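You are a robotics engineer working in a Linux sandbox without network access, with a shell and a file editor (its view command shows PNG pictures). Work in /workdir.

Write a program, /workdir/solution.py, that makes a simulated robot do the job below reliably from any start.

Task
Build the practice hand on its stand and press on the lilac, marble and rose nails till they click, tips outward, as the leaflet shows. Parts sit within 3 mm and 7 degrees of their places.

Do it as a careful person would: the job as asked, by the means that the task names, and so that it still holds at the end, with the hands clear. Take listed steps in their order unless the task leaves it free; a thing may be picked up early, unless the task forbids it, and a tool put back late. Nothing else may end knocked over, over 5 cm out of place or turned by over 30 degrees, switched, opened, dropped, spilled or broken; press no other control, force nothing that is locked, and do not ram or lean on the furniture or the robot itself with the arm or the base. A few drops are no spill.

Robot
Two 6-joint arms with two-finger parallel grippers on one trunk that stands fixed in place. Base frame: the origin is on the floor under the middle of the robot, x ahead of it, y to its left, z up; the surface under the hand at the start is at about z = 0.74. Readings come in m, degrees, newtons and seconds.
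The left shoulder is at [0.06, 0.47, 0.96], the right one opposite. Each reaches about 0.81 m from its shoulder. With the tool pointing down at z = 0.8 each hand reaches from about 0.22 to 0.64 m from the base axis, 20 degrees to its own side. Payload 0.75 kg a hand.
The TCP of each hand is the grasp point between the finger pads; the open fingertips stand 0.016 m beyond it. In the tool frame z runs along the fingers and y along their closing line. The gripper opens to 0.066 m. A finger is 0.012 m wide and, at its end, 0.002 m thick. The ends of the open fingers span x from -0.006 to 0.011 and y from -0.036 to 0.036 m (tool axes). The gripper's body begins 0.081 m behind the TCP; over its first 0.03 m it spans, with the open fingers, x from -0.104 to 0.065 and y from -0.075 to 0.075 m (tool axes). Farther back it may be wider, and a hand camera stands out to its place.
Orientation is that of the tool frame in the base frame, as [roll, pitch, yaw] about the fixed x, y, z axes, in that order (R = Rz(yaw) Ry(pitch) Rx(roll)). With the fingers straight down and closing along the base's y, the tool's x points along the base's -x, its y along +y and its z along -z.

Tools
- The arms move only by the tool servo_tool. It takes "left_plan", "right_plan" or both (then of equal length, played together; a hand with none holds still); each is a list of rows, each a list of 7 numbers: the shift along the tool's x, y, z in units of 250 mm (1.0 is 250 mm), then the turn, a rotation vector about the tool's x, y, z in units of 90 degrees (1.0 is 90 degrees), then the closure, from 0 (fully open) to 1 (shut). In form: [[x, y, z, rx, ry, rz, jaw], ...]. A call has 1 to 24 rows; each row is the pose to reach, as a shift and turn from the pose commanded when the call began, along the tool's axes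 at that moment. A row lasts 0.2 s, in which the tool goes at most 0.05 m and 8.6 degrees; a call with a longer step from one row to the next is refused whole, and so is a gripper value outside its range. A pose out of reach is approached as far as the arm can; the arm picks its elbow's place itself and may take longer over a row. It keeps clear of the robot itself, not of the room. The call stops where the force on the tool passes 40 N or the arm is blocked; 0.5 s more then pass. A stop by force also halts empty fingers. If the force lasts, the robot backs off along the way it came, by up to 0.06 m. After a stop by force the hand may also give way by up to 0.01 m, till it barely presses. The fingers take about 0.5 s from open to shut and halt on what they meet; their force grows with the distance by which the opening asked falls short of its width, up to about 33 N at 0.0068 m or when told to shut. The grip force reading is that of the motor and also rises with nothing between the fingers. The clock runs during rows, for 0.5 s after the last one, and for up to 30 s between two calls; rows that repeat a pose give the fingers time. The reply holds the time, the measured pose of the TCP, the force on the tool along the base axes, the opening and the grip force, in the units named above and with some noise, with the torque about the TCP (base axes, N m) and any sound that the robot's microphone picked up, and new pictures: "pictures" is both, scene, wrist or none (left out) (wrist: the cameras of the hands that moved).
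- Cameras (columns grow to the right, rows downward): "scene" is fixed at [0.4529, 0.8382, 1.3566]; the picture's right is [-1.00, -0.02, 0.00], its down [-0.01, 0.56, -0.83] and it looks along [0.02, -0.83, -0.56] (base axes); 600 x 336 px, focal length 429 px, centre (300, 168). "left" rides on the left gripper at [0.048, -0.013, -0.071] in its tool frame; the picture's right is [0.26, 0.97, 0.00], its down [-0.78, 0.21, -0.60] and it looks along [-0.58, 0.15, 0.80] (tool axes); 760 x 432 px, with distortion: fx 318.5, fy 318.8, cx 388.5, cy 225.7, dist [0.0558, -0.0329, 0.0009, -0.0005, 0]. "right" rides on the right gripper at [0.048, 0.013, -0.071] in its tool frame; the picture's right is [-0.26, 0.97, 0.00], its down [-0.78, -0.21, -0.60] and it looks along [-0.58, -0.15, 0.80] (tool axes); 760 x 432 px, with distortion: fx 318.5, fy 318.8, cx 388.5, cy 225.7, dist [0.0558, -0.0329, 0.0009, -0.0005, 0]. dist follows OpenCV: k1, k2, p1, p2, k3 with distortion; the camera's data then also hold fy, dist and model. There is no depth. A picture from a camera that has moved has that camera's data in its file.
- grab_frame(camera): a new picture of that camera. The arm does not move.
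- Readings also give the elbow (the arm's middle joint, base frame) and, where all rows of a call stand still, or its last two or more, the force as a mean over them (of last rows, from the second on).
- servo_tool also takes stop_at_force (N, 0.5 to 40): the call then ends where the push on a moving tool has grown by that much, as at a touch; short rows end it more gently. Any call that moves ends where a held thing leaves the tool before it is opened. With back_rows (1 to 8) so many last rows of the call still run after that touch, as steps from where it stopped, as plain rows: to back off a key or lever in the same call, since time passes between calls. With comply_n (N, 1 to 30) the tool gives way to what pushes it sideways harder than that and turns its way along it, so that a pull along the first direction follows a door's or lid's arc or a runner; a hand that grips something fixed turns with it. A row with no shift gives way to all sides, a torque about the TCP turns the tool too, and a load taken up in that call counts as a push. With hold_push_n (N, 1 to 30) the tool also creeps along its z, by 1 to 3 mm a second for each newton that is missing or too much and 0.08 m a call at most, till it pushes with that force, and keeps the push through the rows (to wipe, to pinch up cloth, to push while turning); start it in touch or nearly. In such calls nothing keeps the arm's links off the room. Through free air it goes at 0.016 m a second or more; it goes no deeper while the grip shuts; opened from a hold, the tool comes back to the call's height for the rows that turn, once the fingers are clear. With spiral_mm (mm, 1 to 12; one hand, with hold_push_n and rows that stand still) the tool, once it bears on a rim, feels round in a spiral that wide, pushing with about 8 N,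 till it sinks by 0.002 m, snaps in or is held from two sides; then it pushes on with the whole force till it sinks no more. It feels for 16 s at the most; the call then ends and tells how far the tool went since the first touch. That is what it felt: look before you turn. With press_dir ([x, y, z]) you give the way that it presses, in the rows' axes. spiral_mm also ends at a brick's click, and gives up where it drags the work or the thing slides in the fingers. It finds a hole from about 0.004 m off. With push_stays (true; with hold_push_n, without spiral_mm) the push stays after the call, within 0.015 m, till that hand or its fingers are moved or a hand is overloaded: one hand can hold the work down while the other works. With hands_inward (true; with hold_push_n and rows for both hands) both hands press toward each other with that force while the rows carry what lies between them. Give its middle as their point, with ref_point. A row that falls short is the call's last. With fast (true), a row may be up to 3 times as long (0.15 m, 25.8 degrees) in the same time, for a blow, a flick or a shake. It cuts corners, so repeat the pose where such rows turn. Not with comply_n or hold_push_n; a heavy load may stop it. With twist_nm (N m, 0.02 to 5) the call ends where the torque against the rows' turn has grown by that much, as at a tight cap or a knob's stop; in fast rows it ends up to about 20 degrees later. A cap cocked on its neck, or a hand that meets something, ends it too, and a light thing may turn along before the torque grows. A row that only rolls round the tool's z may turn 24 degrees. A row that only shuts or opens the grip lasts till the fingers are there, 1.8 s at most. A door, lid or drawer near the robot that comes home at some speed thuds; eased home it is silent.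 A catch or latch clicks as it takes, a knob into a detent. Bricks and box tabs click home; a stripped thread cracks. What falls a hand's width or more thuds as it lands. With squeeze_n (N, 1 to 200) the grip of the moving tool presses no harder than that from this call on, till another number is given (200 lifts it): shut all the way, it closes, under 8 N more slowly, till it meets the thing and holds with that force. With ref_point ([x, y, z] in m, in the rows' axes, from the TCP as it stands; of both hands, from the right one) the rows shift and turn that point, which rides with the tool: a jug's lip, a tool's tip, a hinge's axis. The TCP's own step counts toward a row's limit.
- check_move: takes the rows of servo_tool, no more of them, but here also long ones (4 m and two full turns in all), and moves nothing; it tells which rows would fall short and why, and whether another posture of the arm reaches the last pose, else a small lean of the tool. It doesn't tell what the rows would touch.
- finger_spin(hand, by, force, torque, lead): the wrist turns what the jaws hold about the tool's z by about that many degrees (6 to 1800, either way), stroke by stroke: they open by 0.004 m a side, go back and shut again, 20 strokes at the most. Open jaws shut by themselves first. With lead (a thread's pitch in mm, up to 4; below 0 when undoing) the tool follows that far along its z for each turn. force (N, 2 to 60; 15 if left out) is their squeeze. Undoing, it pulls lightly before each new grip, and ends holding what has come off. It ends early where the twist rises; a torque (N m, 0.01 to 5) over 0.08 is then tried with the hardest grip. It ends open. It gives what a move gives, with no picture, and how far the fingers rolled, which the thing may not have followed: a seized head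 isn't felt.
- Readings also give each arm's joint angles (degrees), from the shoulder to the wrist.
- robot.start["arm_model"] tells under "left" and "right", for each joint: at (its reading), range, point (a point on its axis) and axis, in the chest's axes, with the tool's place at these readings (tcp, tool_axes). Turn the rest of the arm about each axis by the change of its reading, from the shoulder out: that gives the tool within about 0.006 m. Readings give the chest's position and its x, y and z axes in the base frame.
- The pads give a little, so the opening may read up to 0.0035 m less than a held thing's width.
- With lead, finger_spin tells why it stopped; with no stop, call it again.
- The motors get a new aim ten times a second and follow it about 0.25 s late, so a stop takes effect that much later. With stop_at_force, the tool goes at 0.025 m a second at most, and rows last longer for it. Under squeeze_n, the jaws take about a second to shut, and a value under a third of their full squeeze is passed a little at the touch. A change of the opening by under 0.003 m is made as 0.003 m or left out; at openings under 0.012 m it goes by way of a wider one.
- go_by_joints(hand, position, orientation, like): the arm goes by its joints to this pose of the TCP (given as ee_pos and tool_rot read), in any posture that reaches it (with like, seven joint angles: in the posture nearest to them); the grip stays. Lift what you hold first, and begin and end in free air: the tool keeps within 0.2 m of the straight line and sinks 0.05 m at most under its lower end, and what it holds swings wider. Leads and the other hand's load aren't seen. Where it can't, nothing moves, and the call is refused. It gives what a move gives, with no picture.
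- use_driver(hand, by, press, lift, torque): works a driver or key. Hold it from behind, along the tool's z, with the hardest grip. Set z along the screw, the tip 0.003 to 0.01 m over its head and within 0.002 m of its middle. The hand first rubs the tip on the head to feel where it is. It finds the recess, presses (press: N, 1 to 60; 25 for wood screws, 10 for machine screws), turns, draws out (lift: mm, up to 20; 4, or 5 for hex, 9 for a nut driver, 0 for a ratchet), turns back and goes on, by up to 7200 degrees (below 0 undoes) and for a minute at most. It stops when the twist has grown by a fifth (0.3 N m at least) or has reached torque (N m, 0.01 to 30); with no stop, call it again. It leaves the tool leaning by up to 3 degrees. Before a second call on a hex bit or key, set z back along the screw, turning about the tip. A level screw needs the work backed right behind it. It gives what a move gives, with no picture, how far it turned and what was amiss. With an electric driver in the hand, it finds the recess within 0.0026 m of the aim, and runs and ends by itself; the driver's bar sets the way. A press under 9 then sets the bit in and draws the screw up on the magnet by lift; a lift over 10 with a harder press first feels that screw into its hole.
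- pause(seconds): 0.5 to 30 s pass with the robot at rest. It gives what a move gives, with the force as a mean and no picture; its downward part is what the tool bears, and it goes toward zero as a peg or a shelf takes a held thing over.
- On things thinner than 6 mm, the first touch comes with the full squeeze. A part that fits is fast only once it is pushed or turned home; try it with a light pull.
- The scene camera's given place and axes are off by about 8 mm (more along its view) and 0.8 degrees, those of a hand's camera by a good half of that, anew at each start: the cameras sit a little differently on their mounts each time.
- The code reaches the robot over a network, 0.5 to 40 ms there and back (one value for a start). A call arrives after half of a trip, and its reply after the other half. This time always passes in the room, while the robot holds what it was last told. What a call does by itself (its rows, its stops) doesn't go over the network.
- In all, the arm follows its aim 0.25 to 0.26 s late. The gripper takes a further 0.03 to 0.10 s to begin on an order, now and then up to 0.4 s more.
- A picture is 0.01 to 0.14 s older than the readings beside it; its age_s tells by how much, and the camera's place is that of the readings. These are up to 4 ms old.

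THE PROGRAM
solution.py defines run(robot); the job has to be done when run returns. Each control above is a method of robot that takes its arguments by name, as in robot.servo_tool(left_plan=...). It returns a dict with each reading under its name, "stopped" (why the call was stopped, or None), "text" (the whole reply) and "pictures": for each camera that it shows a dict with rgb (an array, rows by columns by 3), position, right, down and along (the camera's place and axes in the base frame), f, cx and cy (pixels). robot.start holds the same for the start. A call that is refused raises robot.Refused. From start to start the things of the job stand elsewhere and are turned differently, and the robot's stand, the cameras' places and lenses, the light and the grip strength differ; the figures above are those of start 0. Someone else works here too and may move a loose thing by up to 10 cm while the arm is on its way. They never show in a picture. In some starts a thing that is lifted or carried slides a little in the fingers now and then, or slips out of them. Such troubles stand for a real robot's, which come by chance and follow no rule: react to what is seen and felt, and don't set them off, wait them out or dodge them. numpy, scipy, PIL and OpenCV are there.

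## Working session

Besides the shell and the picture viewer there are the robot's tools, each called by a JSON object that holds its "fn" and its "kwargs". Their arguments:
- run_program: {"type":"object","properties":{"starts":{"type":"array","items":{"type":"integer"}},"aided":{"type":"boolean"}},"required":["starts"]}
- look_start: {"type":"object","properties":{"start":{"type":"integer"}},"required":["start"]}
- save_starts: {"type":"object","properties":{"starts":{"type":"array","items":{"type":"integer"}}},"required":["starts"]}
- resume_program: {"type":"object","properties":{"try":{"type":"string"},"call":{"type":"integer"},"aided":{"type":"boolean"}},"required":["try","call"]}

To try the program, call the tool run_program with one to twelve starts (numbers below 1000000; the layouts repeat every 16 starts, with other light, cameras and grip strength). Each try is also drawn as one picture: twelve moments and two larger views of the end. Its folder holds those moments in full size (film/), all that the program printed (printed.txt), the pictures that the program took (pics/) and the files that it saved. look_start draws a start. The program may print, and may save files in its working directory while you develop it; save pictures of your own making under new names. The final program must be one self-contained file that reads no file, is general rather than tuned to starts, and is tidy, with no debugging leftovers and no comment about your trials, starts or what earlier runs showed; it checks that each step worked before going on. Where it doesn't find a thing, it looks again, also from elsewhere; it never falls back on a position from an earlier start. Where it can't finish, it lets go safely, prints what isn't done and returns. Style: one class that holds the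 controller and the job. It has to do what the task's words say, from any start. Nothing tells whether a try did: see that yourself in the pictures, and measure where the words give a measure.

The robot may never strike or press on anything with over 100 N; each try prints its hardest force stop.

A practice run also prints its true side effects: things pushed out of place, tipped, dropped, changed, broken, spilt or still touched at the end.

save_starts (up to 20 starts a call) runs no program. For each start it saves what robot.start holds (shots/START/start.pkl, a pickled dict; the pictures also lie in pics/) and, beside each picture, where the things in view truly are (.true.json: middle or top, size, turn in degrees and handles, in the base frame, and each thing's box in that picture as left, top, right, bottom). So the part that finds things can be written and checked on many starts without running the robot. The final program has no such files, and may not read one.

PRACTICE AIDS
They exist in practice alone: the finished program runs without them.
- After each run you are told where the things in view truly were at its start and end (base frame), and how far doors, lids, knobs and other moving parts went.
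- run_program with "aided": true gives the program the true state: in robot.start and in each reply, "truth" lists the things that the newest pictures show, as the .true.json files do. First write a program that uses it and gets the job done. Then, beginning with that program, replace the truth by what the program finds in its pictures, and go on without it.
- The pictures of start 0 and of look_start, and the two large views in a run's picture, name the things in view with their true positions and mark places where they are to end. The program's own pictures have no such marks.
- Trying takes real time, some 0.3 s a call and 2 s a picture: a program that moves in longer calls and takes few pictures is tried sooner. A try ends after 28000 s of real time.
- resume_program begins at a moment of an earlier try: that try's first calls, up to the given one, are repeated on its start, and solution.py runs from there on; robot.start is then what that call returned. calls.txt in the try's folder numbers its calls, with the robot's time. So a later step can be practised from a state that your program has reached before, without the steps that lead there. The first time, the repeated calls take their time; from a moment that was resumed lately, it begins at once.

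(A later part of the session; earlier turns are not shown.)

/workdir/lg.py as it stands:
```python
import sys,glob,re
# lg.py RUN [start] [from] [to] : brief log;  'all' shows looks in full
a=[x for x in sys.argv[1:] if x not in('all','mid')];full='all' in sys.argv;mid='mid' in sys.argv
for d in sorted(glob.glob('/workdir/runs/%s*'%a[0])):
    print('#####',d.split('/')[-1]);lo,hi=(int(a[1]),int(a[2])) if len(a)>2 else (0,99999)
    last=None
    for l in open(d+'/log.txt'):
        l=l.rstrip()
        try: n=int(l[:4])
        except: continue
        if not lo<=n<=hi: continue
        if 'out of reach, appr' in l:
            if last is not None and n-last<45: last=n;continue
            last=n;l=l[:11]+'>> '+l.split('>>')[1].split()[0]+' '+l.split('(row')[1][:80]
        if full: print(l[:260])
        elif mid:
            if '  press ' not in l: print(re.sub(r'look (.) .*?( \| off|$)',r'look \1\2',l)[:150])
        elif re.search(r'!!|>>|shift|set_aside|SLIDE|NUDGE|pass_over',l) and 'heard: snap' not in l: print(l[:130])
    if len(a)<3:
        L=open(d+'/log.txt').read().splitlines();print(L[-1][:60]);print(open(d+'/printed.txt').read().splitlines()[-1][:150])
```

```bash
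cd /workdir && ls && wc -l src/*.py && cat build.sh && cat devrun.py && ls runs | tail -30
```

```text
__pycache__
an1.py
an10.py
an11.py
an12.py
an13.py
an14.py
an15.py
an16.py
an17.py
an18.py
an19.py
an2.py
an20.py
an21.py
an22.py
an23.py
an24.py
an25.py
an26.py
an27.py
an28.py
an29.py
an3.py
an30.py
an31.py
an32.py
an33.py
an34.py
an35.py
an36.py
an37.py
an38.py
an39.py
an4.py
an40.py
an41.py
an42.py
an43.py
an44.py
an45.py
an46.py
an47.py
an48.py
an49.py
an5.py
an50.py
an51.py
an52.py
an53.py
an6.py
an60.py
an61.py
an62.py
an63.py
an64.py
an65.py
an66.py
an67.py
an68.py
an69.py
an7.py
an70.py
an71.py
an72.py
an73.py
an74.py
an75.py
an76.py
an77.py
an78.py
an79.py
an8.py
an80.py
an81.py
an82.py
an83.py
an84.py
an85.py
an86.py
an86b.py
an87.py
an88.py
an9.py
an90.py
an91.py
an92.py
an93.py
an94.py
an95.py
an96.py
an97.py
bodyB.pkl
build.sh
bundle.py
cal.py
core.py
dev.py
devrun.py
dv.py
e1.py
e2.py
e3.py
e4.py
e5.py
e6.py
e70.py
e71.py
ed.py
fing.pkl
fit2.py
fitdev.py
fk.pkl
job.py
job_old.py
job_v1.py
lg.py
m_cams.pkl
m_jaw.pkl
nail.pkl
ortho.py
palm.pkl
pics
rel.txt
runs
shade.pkl
shade2.pkl
sheet.py
shots
show.py
solution.py
solution_fallback.py
src
src_v1
src_v2
src_v3
src_v4
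src_v5
src_v6
src_v7
src_v8
start0
t71.py
up.py
v
xflip.py
xflip2.py
xflip3.py
xflip4.py
xflip5.py
xp.py
xrel.py
zoom.py
    75 src/a_base.py
   130 src/b1_shapes.py
   278 src/b2_pictures.py
    43 src/b3_kinds.py
    90 src/b4_grips.py
    41 src/b5_steps.py
    47 src/c_head.py
   254 src/d_arm.py
   298 src/e_see.py
   269 src/f_plan.py
   261 src/g_handle.py
   397 src/h_job.py
     2 src/z_run.py
  2185 total
#!/bin/bash
cd /workdir; python3 - <<'P'
import glob
parts=[open(f).read().rstrip('\n') for f in sorted(glob.glob('src/*.py'))]
out=parts[0]
for p in parts[1:]: out+=('\n\n' if p.startswith('    ') else '\n\n\n')+p
open('job.py','w').write(out+'\n')
P
import sys; sys.path.insert(0,'/workdir')
from dv import *
def run(robot):
    watch(HandBuilder(Tap(robot))).run()
061_start77
062_start77
063_start77
064_start77
065_start77
066_start80
066_start81
066_start82
066_start83
066_start84
066_start85
066_start86
066_start87
066_start88
066_start89
066_start92
066_start95
067_start105
067_start106
067_start107
067_start109
067_start110
067_start84
067_start86
067_start88
067_start95
067_start96
067_start97
067_start99
072_start97
```

```bash
cd /workdir && python3 lg.py 072 0 999 mid | cut -c1-200 | tail -60
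```

```text
##### 072_start97
  46    0s == cradle bar failures 1
  46    1s shift [0. 0. 0.]
  48    4s   look l
  50    6s   look l
  52    9s   look l
  55   13s   look l
  55   15s grasp cradle bar left cost 13 lean 40 at [302.9 243.1 764.2]
  57   19s   look l
  59   21s   look l
  65   25s   width 23.4 [ 0.5  0.2 -0.5 -0.1  0.2  0. ]
  65   25s pass_over
  69   34s   look l
  69   34s grasp cradle bar right cost 0 lean 48 at [315.  -46.2 871.2]
  72   41s   look r
  74   44s   look r
  81   52s   width 23.4 [ 0.3 -0.   0.1  0.  -0.  -0.1]
  86   61s present
  88   64s   look r
  91   74s   look r | off [-1.7 -2.7 26.7  0.2 -1.   0.6]
  93   77s   look r | off [-0.6 -0.5 12.2  0.2  0.7  0.1]
 103   92s   aligned  | off [ 0.8  0.2 12.4  0.1  0.2 -0.4]
 106   97s   aligned  | off [-0.4 -0.4  6.4  0.2 -0.3 -0. ]
 108  101s   look r | off [-0.4  0.7  3.8 -0.1 -0.  -0.7]
 112  109s   look r | off [-0.8  1.   3.8  0.4 -0.5 -0.3]
 115  114s   look r | off [-0.5  1.   3.3  0.1 -0.2 -0.3]
 118  120s   look r | off [-0.5  1.   3.  -0.1 -0.3 -0.2]
 118  120s let_go
 123  126s   look r | off [-1.3  0.5  1.6  0.4 -1.2  0.2]
 123  126s == DONE cradle bar [-0.8  0.3  0.5  0.  -0.3  0.4]
```

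```bash
cd /workdir && ./build.sh && cat src/a_base.py src/b1_shapes.py src/b2_pictures.py
```

```text
"""Builds the practice hand on its stand and presses the five nails on."""
from collections import Counter
from contextlib import suppress
from itertools import combinations, product
from operator import attrgetter
from types import SimpleNamespace as Bag

import cv2
import numpy as np
from numpy.linalg import inv, norm, solve
from scipy.spatial import ConvexHull
from scipy.spatial.distance import cdist
from scipy.spatial.transform import Rotation
from scipy.special import expit

MM = 0.001
DEG = np.pi / 180
TABLE = 0.74


# ---------------------------------------------------------------- poses

def pose(place=(0, 0, 0), turn=None):
    T = np.eye(4)
    T[:3, 3] = place
    if turn is not None:
        T[:3, :3] = turn
    return T


def shift(x=0.0, y=0.0, z=0.0):
    """A shift given in millimetres."""
    return pose(np.array([x, y, z]) * MM)


def rotation(vector):
    return cv2.Rodrigues(np.array(vector, float))[0]


def spin(axis, degrees):
    return pose(turn=rotation(np.eye(3)['xyz'.index(axis)] * degrees * DEG))


def from_twist(v):
    return pose(v[:3], rotation(v[3:]))


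def to_twist(T):
    return np.r_[T[:3, 3], Rotation.from_matrix(T[:3, :3]).as_rotvec()]


def adjoint(T):
    """Carries a twist from the frame T into the frame that T is given in."""
    R = T[:3, :3]
    return np.block([[R, np.cross(T[:3, 3], R.T).T], [np.zeros((3, 3)), R]])


def apply(T, points):
    return np.asarray(points) @ T[:3, :3].T + T[:3, 3]


def heading(T):
    return np.degrees(np.arctan2(T[1, 0], T[0, 0]))


def above(T, mm):
    return shift(z=mm) @ T


def spread(mm, degrees):
    """Standard deviations of a twist from millimetres and degrees."""
    return np.r_[np.broadcast_to(mm, 3) * MM, np.broadcast_to(degrees, 3) * DEG]


DOWN = spin('y', 180)
# ---------------------------------------------------------------- shapes (mm)

SKIN, WHITE, BOARD, PURPLE, ROSE, PALE, WOOD, GREY, DARK, HIDDEN = range(10)


def shape(*solids):
    """A body made of convex solids, each given as (corner points, tone)."""
    planes, first, edges, normals, owner, corners = [], [], [], [], [], []
    for k, (points, _) in enumerate(solids):
        points = np.asarray(points, float)
        hull = ConvexHull(points)
        faces, face = np.unique(hull.equations.round(5), axis=0, return_inverse=True)
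        face = face.ravel()
        for a, (triangle, others) in enumerate(zip(hull.simplices, hull.neighbors)):
            for j, b in enumerate(others):
                if a < b and face[a] != face[b]:
                    edges.append(points[np.delete(triangle, j)] * MM)
                    normals.append(faces[[face[a], face[b]], :3])
                    owner.append(k)
        first.append(sum(map(len, planes)))
        planes.append(faces * [1, 1, 1, MM])
        corners.append(points[hull.vertices] * MM)
    points = np.vstack(corners)
    centre = (points.min(0) + points.max(0)) / 2
    return Bag(planes=np.vstack(planes), first=np.array(first), edges=np.array(edges), normals=np.array(normals),
               owner=np.array(owner), corners=corners, middles=np.array([c.mean(0) for c in corners]),
               tones=np.array([tone for _, tone in solids]), points=points, centre=centre,
               radius=norm(points - centre, axis=1).max())


def box(x, y, z):
    return np.array(list(product(x, y, z)), float)


def prism(outline, *heights):
    return np.array([(x, y, z) for x, y in outline for z in heights], float)


def peg(x, y, half_x, half_y, low, high, chamfer, depth=None):
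    return np.vstack([box((-half_x, half_x), (-half_y, half_y), (low, high - (depth or chamfer))),
                      box((chamfer - half_x, half_x - chamfer), (chamfer - half_y, half_y - chamfer), (high,))]) + (x, y, 0)


def stand_shape():
    post = [(58 + 6.2 * np.cos(a), -6.5 + 6.2 * np.sin(a)) for a in np.arange(12) * np.pi / 6]
    return shape((peg(0, 0, 90, 100, 8.1, 10, 1.8), WHITE), (box((-90, 90), (-100, 100), (0, 8.1)), HIDDEN),
                 (peg(-10, 26.6, 23.9, 38.9, 10, 24, 1.8), WHITE), (prism(post, 10, 27), WHITE),
                 (peg(-10, 21, 7, 18, 24, 38, 2, 3.3), GREY), *[(peg(x, -70.2, 4, 4, 10, 17.8, 1.6, 2.4), GREY) for x in (-40, 20)])


def cradle_shape():
    def arc(radii, angles):
        return [(r * np.sin(a * DEG), 120 - r * np.cos(a * DEG)) for r in radii for a in angles]

    joints = np.linspace(-29.45, 29.45, 9)
    return shape(*[(prism(arc((114.2, 137.7), joints[k:k + 2]), 0.9, 17.2), PURPLE) for k in range(8)],
                 *[(prism(arc((116, 136), (a - 0.7, a + 0.7)), 16, 20), PURPLE) for a in (-27.8, -14, 0, 14, 27.8)])


def palm_shape():
    rim = np.array([(-26.45, 65.85), (27.65, 65.33), (27.16, 48.7), (29.16, 35.3), (47.25, 9.5), (55, -8.7),
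                    (40.06, -27.9), (41.95, -55.8), (22.3, -63.3), (0, -66.07), (-21.3, -63.3), (-41.6, -55.5),
                    (-43.36, -27.7), (-41.4, -0.6), (-35.7, 20.15), (-28.4, 35.4), (-26.2, 49.2)])
    pieces = [0, 1, 2, 16], [16, 2, 3, 15], [3, *range(6, 16)], [3, 4, 5, 6, 13]
    return shape(*[(np.vstack([prism(rim[k] * 0.88, 0), prism(rim[k], 4.2, 19.45), prism(rim[k] * 0.86, 24.1)]), SKIN)
                   for k in pieces])


def ring(y, half_width, bottom, top):
    """A cross-section between an ellipse and a rectangle."""
    angles = (np.arange(16) + 0.5) * np.pi / 8
    radius = 1.012 * (np.abs(np.cos(angles)) ** 2.8 + np.abs(np.sin(angles)) ** 2.8) ** (-1 / 2.8)
    return np.c_[half_width * radius * np.cos(angles), np.full(16, y), (top + bottom + (top - bottom) * radius * np.sin(angles)) / 2]


def finger_shape(length, half_width, half_height):
    """A finger along -y from the shoulder of its peg, nail bed up."""
    widths = *(half_width + np.array([0.5, 0, 0.5, -0.2])), 7.55
    tops = *(half_height + np.array([0.2, -0.4, 0.37])), 7.9, 7.0
    body = [ring(y, width, 0.15 - half_height, top) for y, width, top in zip(np.linspace(0, 19.8 - length, 5), widths, tops)]
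    bed = [ring(y - length, *section) for y, *section in ((21, 7.2, -7.8, 3.5), (9, 6.9, -7.1, 3.55), (3.5, 5.7, -4.4, 3.7), (0, 1.8, 1.1, 3.4))]
    return shape(*[(np.vstack(rings), SKIN) for rings in (body[:2], body[1:4], body[3:], bed)],
                 (peg(0, 0, 4.6, 4.6, 0, 17.5, 1.9, 2.9)[:, [0, 2, 1]], PALE))


def nail_shape(tone):
    """A nail with its tip at -y."""
    sections = (13.45, 3.9, 3.8), (12, 6.4, 4.5), (10, 7.25, 4.9), (1, 7.3, 5.3), (-6, 6.2, 4.5), (-10, 4.4, 3.6), (-13.45, 1.05, 1.8)
    arch = (1, 0), (0.98, 0.3), (0.85, 0.68), (0.45, 0.97)
    return shape(([(side * across * width, y, up * top) for y, width, top in sections for across, up in arch for side in (1, -1)], tone))


def jaw_shape(side, tone, margin):
    """A jaw with its inner face at y = 0."""
    blade = np.array([(8, 0, 16), (-1.9, 0, 16), (8, 1.75, 16), (-1.9, 1.75, 16),
                      (19, 5.6, -42), (19.7, 26.8, -42), (-22.6, 5.6, -42), (-22.6, 13, -42)])
    blade += margin * np.array([(1, -1, 1), (-1, -1, 1), (1, 1, 1), (-1, 1, 1), (1, -1, 0), (1, 1, 0), (-1, -1, 0), (-1, 1, 0)])
    root = [(15.5 + 13 * np.cos(a * DEG), y, 13 * np.sin(a * DEG) - 51.3) for a in range(-40, 101, 20) for y in (4.5, 33)]
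    root += [(-22, 4.5, -40), (-33, 5, -68), (-33, 33, -68)]
    return shape((blade * (1, side, 1), tone), (np.array(root) * (1, side, 1), HIDDEN))


JAWS = {side: jaw_shape(side, DARK, 0) for side in (1, -1)}
JAW_COVERS = {side: jaw_shape(side, HIDDEN, 0.6) for side in (1, -1)}


def cast(body, origin, rays):
    """Depth (in ray lengths) and tone of the first solid that each ray meets."""
    depth, tone = np.full(len(rays), np.inf), np.full(len(rays), -1)
    near = np.flatnonzero(norm(np.cross(rays, body.centre - origin), axis=1) < body.radius * norm(rays, axis=1))
    if len(near):
        slope = rays[near].astype(np.float32) @ body.planes[:, :3].T.astype(np.float32)
        slope[slope == 0] = 1e-12
        t = (-(body.planes[:, :3] @ origin + body.planes[:, 3])).astype(np.float32) / slope
        enter = np.maximum.reduceat(np.where(slope < 0, t, -np.inf), body.first, axis=1)
        leave = np.minimum.reduceat(np.where(slope > 0, t, np.inf), body.first, axis=1)
        enter[(enter > leave) | (leave < 0)] = np.inf
        depth[near], tone[near] = enter.min(1), body.tones[enter.argmin(1)]
    return depth, tone


def first_met(scene, rays):
    """Depth and tone of what rays from the camera meet in a scene of (body, pose in the camera frame)."""
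    depth, tone = np.full(len(rays), np.inf), np.full(len(rays), -1)
    for body, T in scene:
        back = inv(T)
        t, met = cast(body, back[:3, 3], rays @ back[:3, :3].T)
        tone = np.where(t < depth, met, tone)
        depth = np.minimum(t, depth)
    return depth, tone
# ---------------------------------------------------------------- pictures

SHAPE_ERROR = 0.15 * MM


def project(view, points):
    """Pixels of points given in the camera frame; points out of sight fall far outside."""
    z = np.maximum(points[..., 2], 1e-4)
    x, y = points[..., 0] / z, points[..., 1] / z
    near = x * x + y * y < 2.5
    r = np.minimum(x * x + y * y, 2.5)
    k1, k2, p1, p2 = view.dist[:4]
    gain = 1 + k1 * r + k2 * r * r
    u = x * gain + near * (2 * p1 * x * y + p2 * (r + 2 * x * x))
    v = y * gain + near * (2 * p2 * x * y + p1 * (r + 2 * y * y))
    return np.stack([u, v], -1) * view.focal + view.centre


def sample(image, pixels):
    pixels = np.clip(pixels, -99, 9999).astype(np.float32)
    return cv2.remap(image, pixels[..., 0], pixels[..., 1], cv2.INTER_LINEAR, borderMode=cv2.BORDER_REPLICATE)


def in_frame(view, pixels, margin=3):
    return np.all((pixels > margin) & (pixels < np.array(view.rgb.shape[1::-1]) - 1 - margin), axis=-1)


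def colours(rgb):
    """Logarithmic brightness, red against green and blue against green."""
    log = np.log(cv2.GaussianBlur(rgb.astype(np.float32), (0, 0), 1.0) + 8)
    return log.mean(2), log[..., 0] - log[..., 1], log[..., 2] - log[..., 1]


def camera_tint(rgb):
    """The camera's colour cast, judged by the wooden table top, which is the yellowest thing in sight."""
    light, u, v = colours(rgb)
    lit = (light > min(4.3, np.median(light))) & (rgb.max(2) < 245)
    wood = lit & (v < np.percentile(v[lit], 8) + 0.09)
    return np.median(u[wood]) - 0.19, np.median(v[wood]) + 0.235


def develop(picture, tint):
    """A picture with its lens data and, for each tone, a map of where it shows."""
    light, u, v = colours(picture['rgb'])
    u, v = u - tint[0], v - tint[1]
    rgb = cv2.GaussianBlur(picture['rgb'].astype(np.float32), (0, 0), 0.7)
    warm = expit((0.07 - v + u) / 0.025)
    glare = np.clip((rgb[..., 0] - 246) / 6, 0, 1)
    skin = expit((u + 1.05 * v - 0.02) / 0.02) * expit((u - 0.14) / 0.02) * expit(-v / 0.03) * expit((light - 3.7) / 0.12)
    maps = {
        # where red is overexposed, skin looks like wood
        SKIN: np.maximum(skin, 0.45 * glare * expit((-0.1 - v) / 0.02)),
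        WHITE: expit((v + 0.10) / 0.025) * expit((0.15 - u) / 0.025) * warm * expit((light - 4.45) / 0.12),
        BOARD: expit((v - u - 0.07) / 0.03) * expit((0.03 - u) / 0.02),
        PURPLE: expit((u + v - 0.26) / 0.06) * expit((v - 0.5 * u - 0.02) / 0.04) * expit((u - 0.06) / 0.03),
        ROSE: expit((u + v - 0.42) / 0.06) * expit((0.5 * u - v) / 0.04),
        PALE: np.clip((0.35 - np.hypot(1.4 * u, v)) / 0.2, 0, 1) * warm * expit((light - 4.0) / 0.15),
        WOOD: np.maximum(np.abs(u - 0.19) < 0.07, glare) * (np.abs(v + 0.235) < 0.11) * (light > 4.3),
    }
    # in tinted shade, a tone still stands out from its surroundings in some grade, where it is plausible at all
    grades = {SKIN: (u, skin), WHITE: (np.clip(v, -0.3, 0.02) * warm, expit((v + 0.17) / 0.02) * expit((light - 4.6) / 0.1))}
    return Bag(rgb=rgb, maps=maps, grades=grades, glare=glare,
               focal=np.array([picture['f'], picture.get('fy', picture['f'])]),
               centre=np.array([picture['cx'], picture['cy']]), dist=np.asarray(picture.get('dist', np.zeros(5))))


def outline(view, body, T, scene, gap=3.0):
    """Visible outline points of a body at T in the camera frame, and how a twist of it moves them in the picture."""
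    eye = inv(T)[:3, 3]
    facing = np.einsum('efk,ek->ef', body.normals, eye - body.edges[:, 0]) > 0
    rim = (facing[:, 0] != facing[:, 1]) & (body.tones[body.owner] != HIDDEN)
    ends, owner = body.edges[rim], body.owner[rim]
    seen = apply(T, ends)
    length = norm(np.diff(seen[..., :2] / np.maximum(seen[..., 2:], 0.03), axis=1)[:, 0], axis=1) * view.focal[0]
    total = np.r_[0, np.cumsum(np.minimum(length, 1500))]
    at = np.arange(gap / 2, total[-1], gap)
    e = np.searchsorted(total, at, side='right') - 1
    along = ends[e, 1] - ends[e, 0]
    points = ends[e, 0] + along * ((at - total[e]) / np.diff(total)[e])[:, None]
    out = np.cross(along, points - eye)
    out *= (np.sign(np.sum(out * (points - body.middles[owner[e]]), 1)) / norm(out, axis=1))[:, None]
    rays, tone = apply(T, points + 0.25 * MM * out), body.tones[owner[e]]
    pixels = project(view, apply(T, points))
    keep = np.isinf(first_met([(body, T)], rays)[0])
    whole = max(keep.sum(), 1)
    depth, behind = first_met(scene, rays)
    blends = (behind == tone) | (behind == HIDDEN) | (tone == PALE) & np.isin(behind, (WHITE, GREY))
    keep = in_frame(view, pixels) & (rays[:, 2] > 0.02) & ~blends & ((depth - 1) * norm(rays, axis=1) > -1.5 * MM)
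    points, along, rays, pixels, tone = (a[keep] for a in (points, along, rays, pixels, tone))
    moves = np.stack([project(view, apply(T, points + 1e-6 * axis)) - pixels for axis in np.eye(3)], 2) / 1e-6
    tangent = np.einsum('nik,nk->ni', moves, along)
    normal = tangent[:, ::-1] * [1, -1] / np.maximum(norm(tangent, axis=1), 1e-9)[:, None]
    normal *= np.sign(np.sum(normal * (project(view, rays) - pixels), 1))[:, None]
    moves = np.concatenate([moves, np.cross(points[:, None], moves)], 2)
    return Bag(points=points, pixels=pixels, normal=normal, tone=tone, shown=len(points) / whole,
               moves=moves, J=np.einsum('nik,ni->nk', moves, normal))


def shape_noise(rim):
    """How a model's errors and a picture's blur shift neighbouring outline points alike (square pixels)."""
    scale = norm(rim.J[:, :3], axis=1) * SHAPE_ERROR
    return np.outer(scale, scale) * np.exp(-0.5 * cdist(rim.points, rim.points, 'sqeuclidean') / 0.012 ** 2) + 0.25 ** 2


def find_edges(view, rim, reach):
    """For each outline point the edges met along its normal: offsets in pixels and how well each fits its tone."""
    steps = np.arange(-reach - 4, reach + 5)
    line = rim.pixels[:, None] + steps[None, :, None] * rim.normal[:, None]
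    side = rim.normal[:, None, ::-1] * [1.3, -1.3]
    rgb = (sample(view.rgb, line - side) + sample(view.rgb, line) + sample(view.rgb, line + side)) / 3
    n = len(steps)

    def window(a, start):
        return sum(a[:, 4 + k:n - 4 + k] for k in range(start, start + 3)) / 3

    def sides(image, rows):
        values = sample(image, line[rows])
        return (window(values, -4) + window(values, -3)) / 2, (window(values, 1) + window(values, 2)) / 2

    fit, unclear = np.zeros((2, len(line), n - 8))
    light = np.log(rgb.mean(2) + 8)
    darker = window(light, 1) - window(light, -3)
    for tone in np.unique(rim.tone):
        rows = rim.tone == tone
        if tone in view.maps:
            (inside, outside), glare = sides(view.maps[tone], rows), sides(view.glare, rows)
            fit[rows] = np.clip(1.4 * (inside - outside), 0, 1) ** 2
            if tone != WHITE:
                unclear[rows] = np.maximum(inside, glare[0]) * np.maximum(glare[0], glare[1] * outside / 0.45).clip(0, 1)
            if tone in view.grades:
                grade, plausible = (sides(image, rows) for image in view.grades[tone])
                fit[rows] = np.maximum(fit[rows], plausible[0] * np.clip((grade[0] - grade[1]) / 0.16, 0, 1) ** 2)
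        elif tone == DARK:
            fit[rows] = np.clip(darker[rows] / 0.5, 0, 1) ** 2 * expit((window(light[rows], 1) - 4.25) / 0.06)
        else:
            fit[rows] = np.clip(darker[rows] / 0.15, 0, 1) ** 2
    change = rgb[:, 2:] - rgb[:, :-2]
    hue = np.outer(rim.tone == SKIN, (4, -8, 4)) + np.outer(rim.tone == PALE, (3, 0, -3))
    slope = np.hypot(norm(change, axis=2), np.einsum('nsk,nk->ns', change, hue))
    before, peak, after = slope[:, 2:-4], slope[:, 3:-3], slope[:, 4:-2]
    offset = steps[4:-4] + np.clip(0.5 * (before - after) / np.minimum(before - 2 * peak + after, -1e-6), -0.5, 0.5)
    strongest = cv2.dilate(peak, np.ones((1, 7), np.uint8))
    fit = np.maximum(fit, 0.6 * unclear * np.clip((peak - 4) / 10, 0, 1))
    fit *= (peak >= before) & (peak > after) & in_frame(view, line[:, 4:-4], 2)
    return offset, fit * (peak / np.maximum(strongest, 1e-6)) ** 2 * peak / (peak + 8)


def nearest_edge(offset, fit, expected, width):
    """The offset of the edge near where it is expected, and a weight from 0 to 1 for there being one."""
    weight = fit * np.exp(-0.5 * ((offset - expected[:, None]) / width) ** 2)
    total = weight.sum(1)
    return (weight * offset).sum(1) / np.maximum(total, 1e-9), total / (total + 0.12)


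def search(view, bodies, covers, doubt):
    """Samples twists of the bodies widely for those at which their outlines best enclose their tones."""
    rims = [outline(view, body, T, bodies + covers, 6) for body, T in bodies]
    variances, axes = np.linalg.eigh(doubt)
    root = axes * np.sqrt(np.maximum(variances, 0))
    moves = np.vstack([rim.moves @ root[6 * k:6 * k + 6] for k, rim in enumerate(rims)])
    main = np.linalg.eigh(np.einsum('nik,nil->kl', moves, moves))[1][:, -6:]
    pixels, normal, tones = (np.concatenate([getattr(rim, name) for rim in rims]) for name in ('pixels', 'normal', 'tone'))
    maps = {tone: cv2.GaussianBlur(view.maps[tone], (0, 0), 2) for tone in set(tones) & set(view.maps)}
    if not maps:
        return np.zeros((len(bodies), 6))
    dice = np.random.default_rng(0)
    draws = dice.normal(0, 1.5, (4000, 6))
    for _ in range(5):
        at = pixels + np.einsum('nik,dk->dni', moves @ main, draws, optimize=True)
        contrast = sum((sample(member, (at - 4 * normal)[:, tones == tone]) - sample(member, (at + 4 * normal)[:, tones == tone])).sum(1)
                       for tone, member in maps.items())
        best = draws[np.argsort(0.003 * np.sum(draws ** 2, 1) - contrast / len(tones))[:30]]
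        draws = np.vstack([best, dice.choice(best, 800) + dice.multivariate_normal(np.zeros(6), 0.25 * np.cov(best.T), 800)])
    return (root @ main @ best[0]).reshape(-1, 6)


def align(view, bodies, covers, doubt, widely=False):
    """Fits (body, pose) pairs, whose twists have the joint covariance doubt, to the edges in a picture."""
    count = len(bodies)
    twists, reach = (search(view, bodies, covers, doubt), np.full(count, 10)) if widely else (np.zeros((count, 6)), None)
    for _ in range(6):
        placed = [(body, T @ from_twist(twist)) for (body, T), twist in zip(bodies, twists)]
        rims = [outline(view, body, T, placed + covers) for body, T in placed]
        if reach is None:
            blocks = [doubt[6 * k:6 * k + 6, 6 * k:6 * k + 6] for k in range(count)]
            reach = np.array([np.sqrt(np.max(np.sum(rim.J @ block * rim.J, 1), initial=0)) for rim, block in zip(rims, blocks)])
            reach = np.clip(2 * reach + 2, 5, 40)
        edges = [find_edges(view, rim, int(far)) if len(rim.J) else None for rim, far in zip(rims, reach)]
        start, noises = twists.copy(), [shape_noise(rim) for rim in rims]
        for share in (0.5, 0.35, 0.25, 0.18):
            H, pull, hits = np.zeros((6 * count, 6 * count)), np.zeros((count, 6)), np.zeros(count)
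            for k, rim in enumerate(rims):
                if edges[k]:
                    width = max(reach[k] * share, 0.9)
                    offset, weight = nearest_edge(*edges[k], rim.J @ (twists[k] - start[k]), width)
                    weighted = solve(noises[k] + np.diag((1.5 * width) ** 2 / (weight + 1e-6)), rim.J).T
                    H[6 * k:6 * k + 6, 6 * k:6 * k + 6] = weighted @ rim.J
                    pull[k], hits[k] = weighted @ (offset + rim.J @ start[k]), weight.mean()
            twists = (doubt @ solve(np.eye(6 * count) + H @ doubt, pull.ravel())).reshape(-1, 6)
        if reach.max() <= 4:
            break
        reach = np.maximum(reach * 0.5, 4)
    score = np.average(hits, weights=[len(rim.J) ** 0.5 + 1e-6 for rim in rims])
    return Bag(twists=twists, H=H, pull=pull.ravel(), hits=hits, rims=rims, score=score)


def stencil(body, tone, yaw, grid, cells):
    """A body seen from above on a grid: +1 where it has the tone, and as much below 0 in a band around that."""
    mask = np.zeros((2 * cells + 1,) * 2, np.uint8)
    for corners in (c for c, own in zip(body.corners, body.tones) if own == tone):
        hull = cv2.convexHull((apply(spin('z', yaw), corners - body.centre)[:, :2] / grid + cells).astype(np.float32))
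        cv2.fillConvexPoly(mask, np.round(hull * 8).astype(np.int32), 1, shift=3)
    mask = cv2.erode(mask, np.ones((2, 2), np.uint8)) if mask.sum() > 60 else mask
    band = cv2.dilate(mask, np.ones((9, 9), np.uint8)) - cv2.dilate(mask, np.ones((3, 3), np.uint8))
    return (mask / mask.sum() - band / band.sum()).astype(np.float32)


def candidates(view, camera, scene, kind, most, leaflet):
    """Poses on the table at which a picture looks like a thing of this kind, leaving out what the scene explains."""
    body, grid = kind.body, kind.grid * MM
    height = TABLE + kind.lies[0] * MM
    xs, ys = np.arange(0.2, 0.78, grid), np.arange(-0.52, 0.52, grid)
    rays = apply(inv(camera), np.stack(np.broadcast_arrays(xs[None], ys[:, None], height + body.centre[2]), -1))
    pixels = project(view, rays)
    free = in_frame(view, pixels) & (norm(rays, axis=2) < 0.5)
    if leaflet is not None:
        free &= (xs[None] < leaflet[0] + 0.03) | (np.abs(ys[:, None] - leaflet[1]) > 0.26)
    depth, met = first_met(scene, rays[free])
    free[free] = depth > 0.995
    layers = [(tone, share, ((sample(view.maps[tone], pixels) - 0.5) * free).astype(np.float32)) for tone, share in kind.tones]
    rows, columns = np.nonzero(cv2.blur(layers[0][2], (5, 5)) > 0.25)
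    if not len(rows):
        return []
    cells = int(body.radius / grid) + 5
    y0, x0 = max(rows.min() - cells, 0), max(columns.min() - cells, 0)
    window = np.s_[y0:rows.max() + cells, x0:columns.max() + cells]
    yaws = np.arange(0, 360, kind.yaw_step)
    scores = np.array([sum(share * cv2.filter2D(layer[window], -1, stencil(body, tone, yaw, grid, cells),
                                                borderType=cv2.BORDER_CONSTANT) for tone, share, layer in layers) for yaw in yaws])
    best, found = scores.max(0), []
    while len(found) < most and best.max() > kind.likeness:
        row, column = np.unravel_index(best.argmax(), best.shape)
        T = pose((xs[x0 + column], ys[y0 + row], height)) @ spin('z', yaws[scores[:, row, column].argmax()])
        found.append(T @ pose(-body.centre * (1, 1, 0)))
        cv2.circle(best, (int(column), int(row)), int(0.7 * body.radius / grid), 0, -1)
    return found


def lightness(view, T, points):
    """Logarithmic brightness at a grid of points (mm) of a body at T in the camera frame."""
    return np.log(sample(view.rgb, project(view, apply(T, points * MM))) + 8).mean(2)


def shows_nail_underside(view, T):
    """A nail's flat underside is evenly lit, while its arched top has a flank that is darker than its middle line."""
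    y = np.linspace(-6, 10, 40)
    x = np.outer((0, 0.3, -0.3, 0.85, -0.85), np.interp(y, (-6, 1, 10), (6.2, 7.3, 7.25)))
    light = np.percentile(lightness(view, T, np.stack(np.broadcast_arrays(x, y, 0), -1)), 90, axis=1)
    return light[:3].max() - light[3:].min() < 0.045


def shows_cradle_underside(view, T):
    """The cradle bar's underside has peg holes, which are darker than all around them."""
    patch = box((-2, 0, 2), (-1.5, 0, 1.5), (20 if inv(T)[2, 3] > 0 else 0.9,))
    spots = np.array([(side * x, y, 0) for side in (1, -1) for x, y in ((30, -2), (21, -3.5), (39, 0.5), (28, 6), (32, -10))])
    light = np.median(lightness(view, T, spots[:, None] + patch), 1).reshape(2, -1)
    return np.max(light[:, 1:].min(1) - light[:, 0]) > 0.45


def floor_votes(view, camera, scene, floor):
    """Where on a grid a picture shows the table top ending towards the robot, and where a board (+) or none (-)."""
    rays = apply(inv(camera), floor)
    pixels = project(view, rays)
    free = in_frame(view, pixels)
    free[free] = np.isinf(first_met(scene, rays[free])[0])
    log = np.log(sample(view.rgb, pixels) + 8)
    ends = np.roll(sample(view.maps[WOOD], pixels), -1, 0) * (norm(log - np.roll(log, 2, 0), axis=2) > 0.2)
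    return np.array([ends * cv2.erode(free.astype(np.uint8), np.ones((7, 5), np.uint8)), free * (sample(view.maps[BOARD], pixels) - 0.3)])
```

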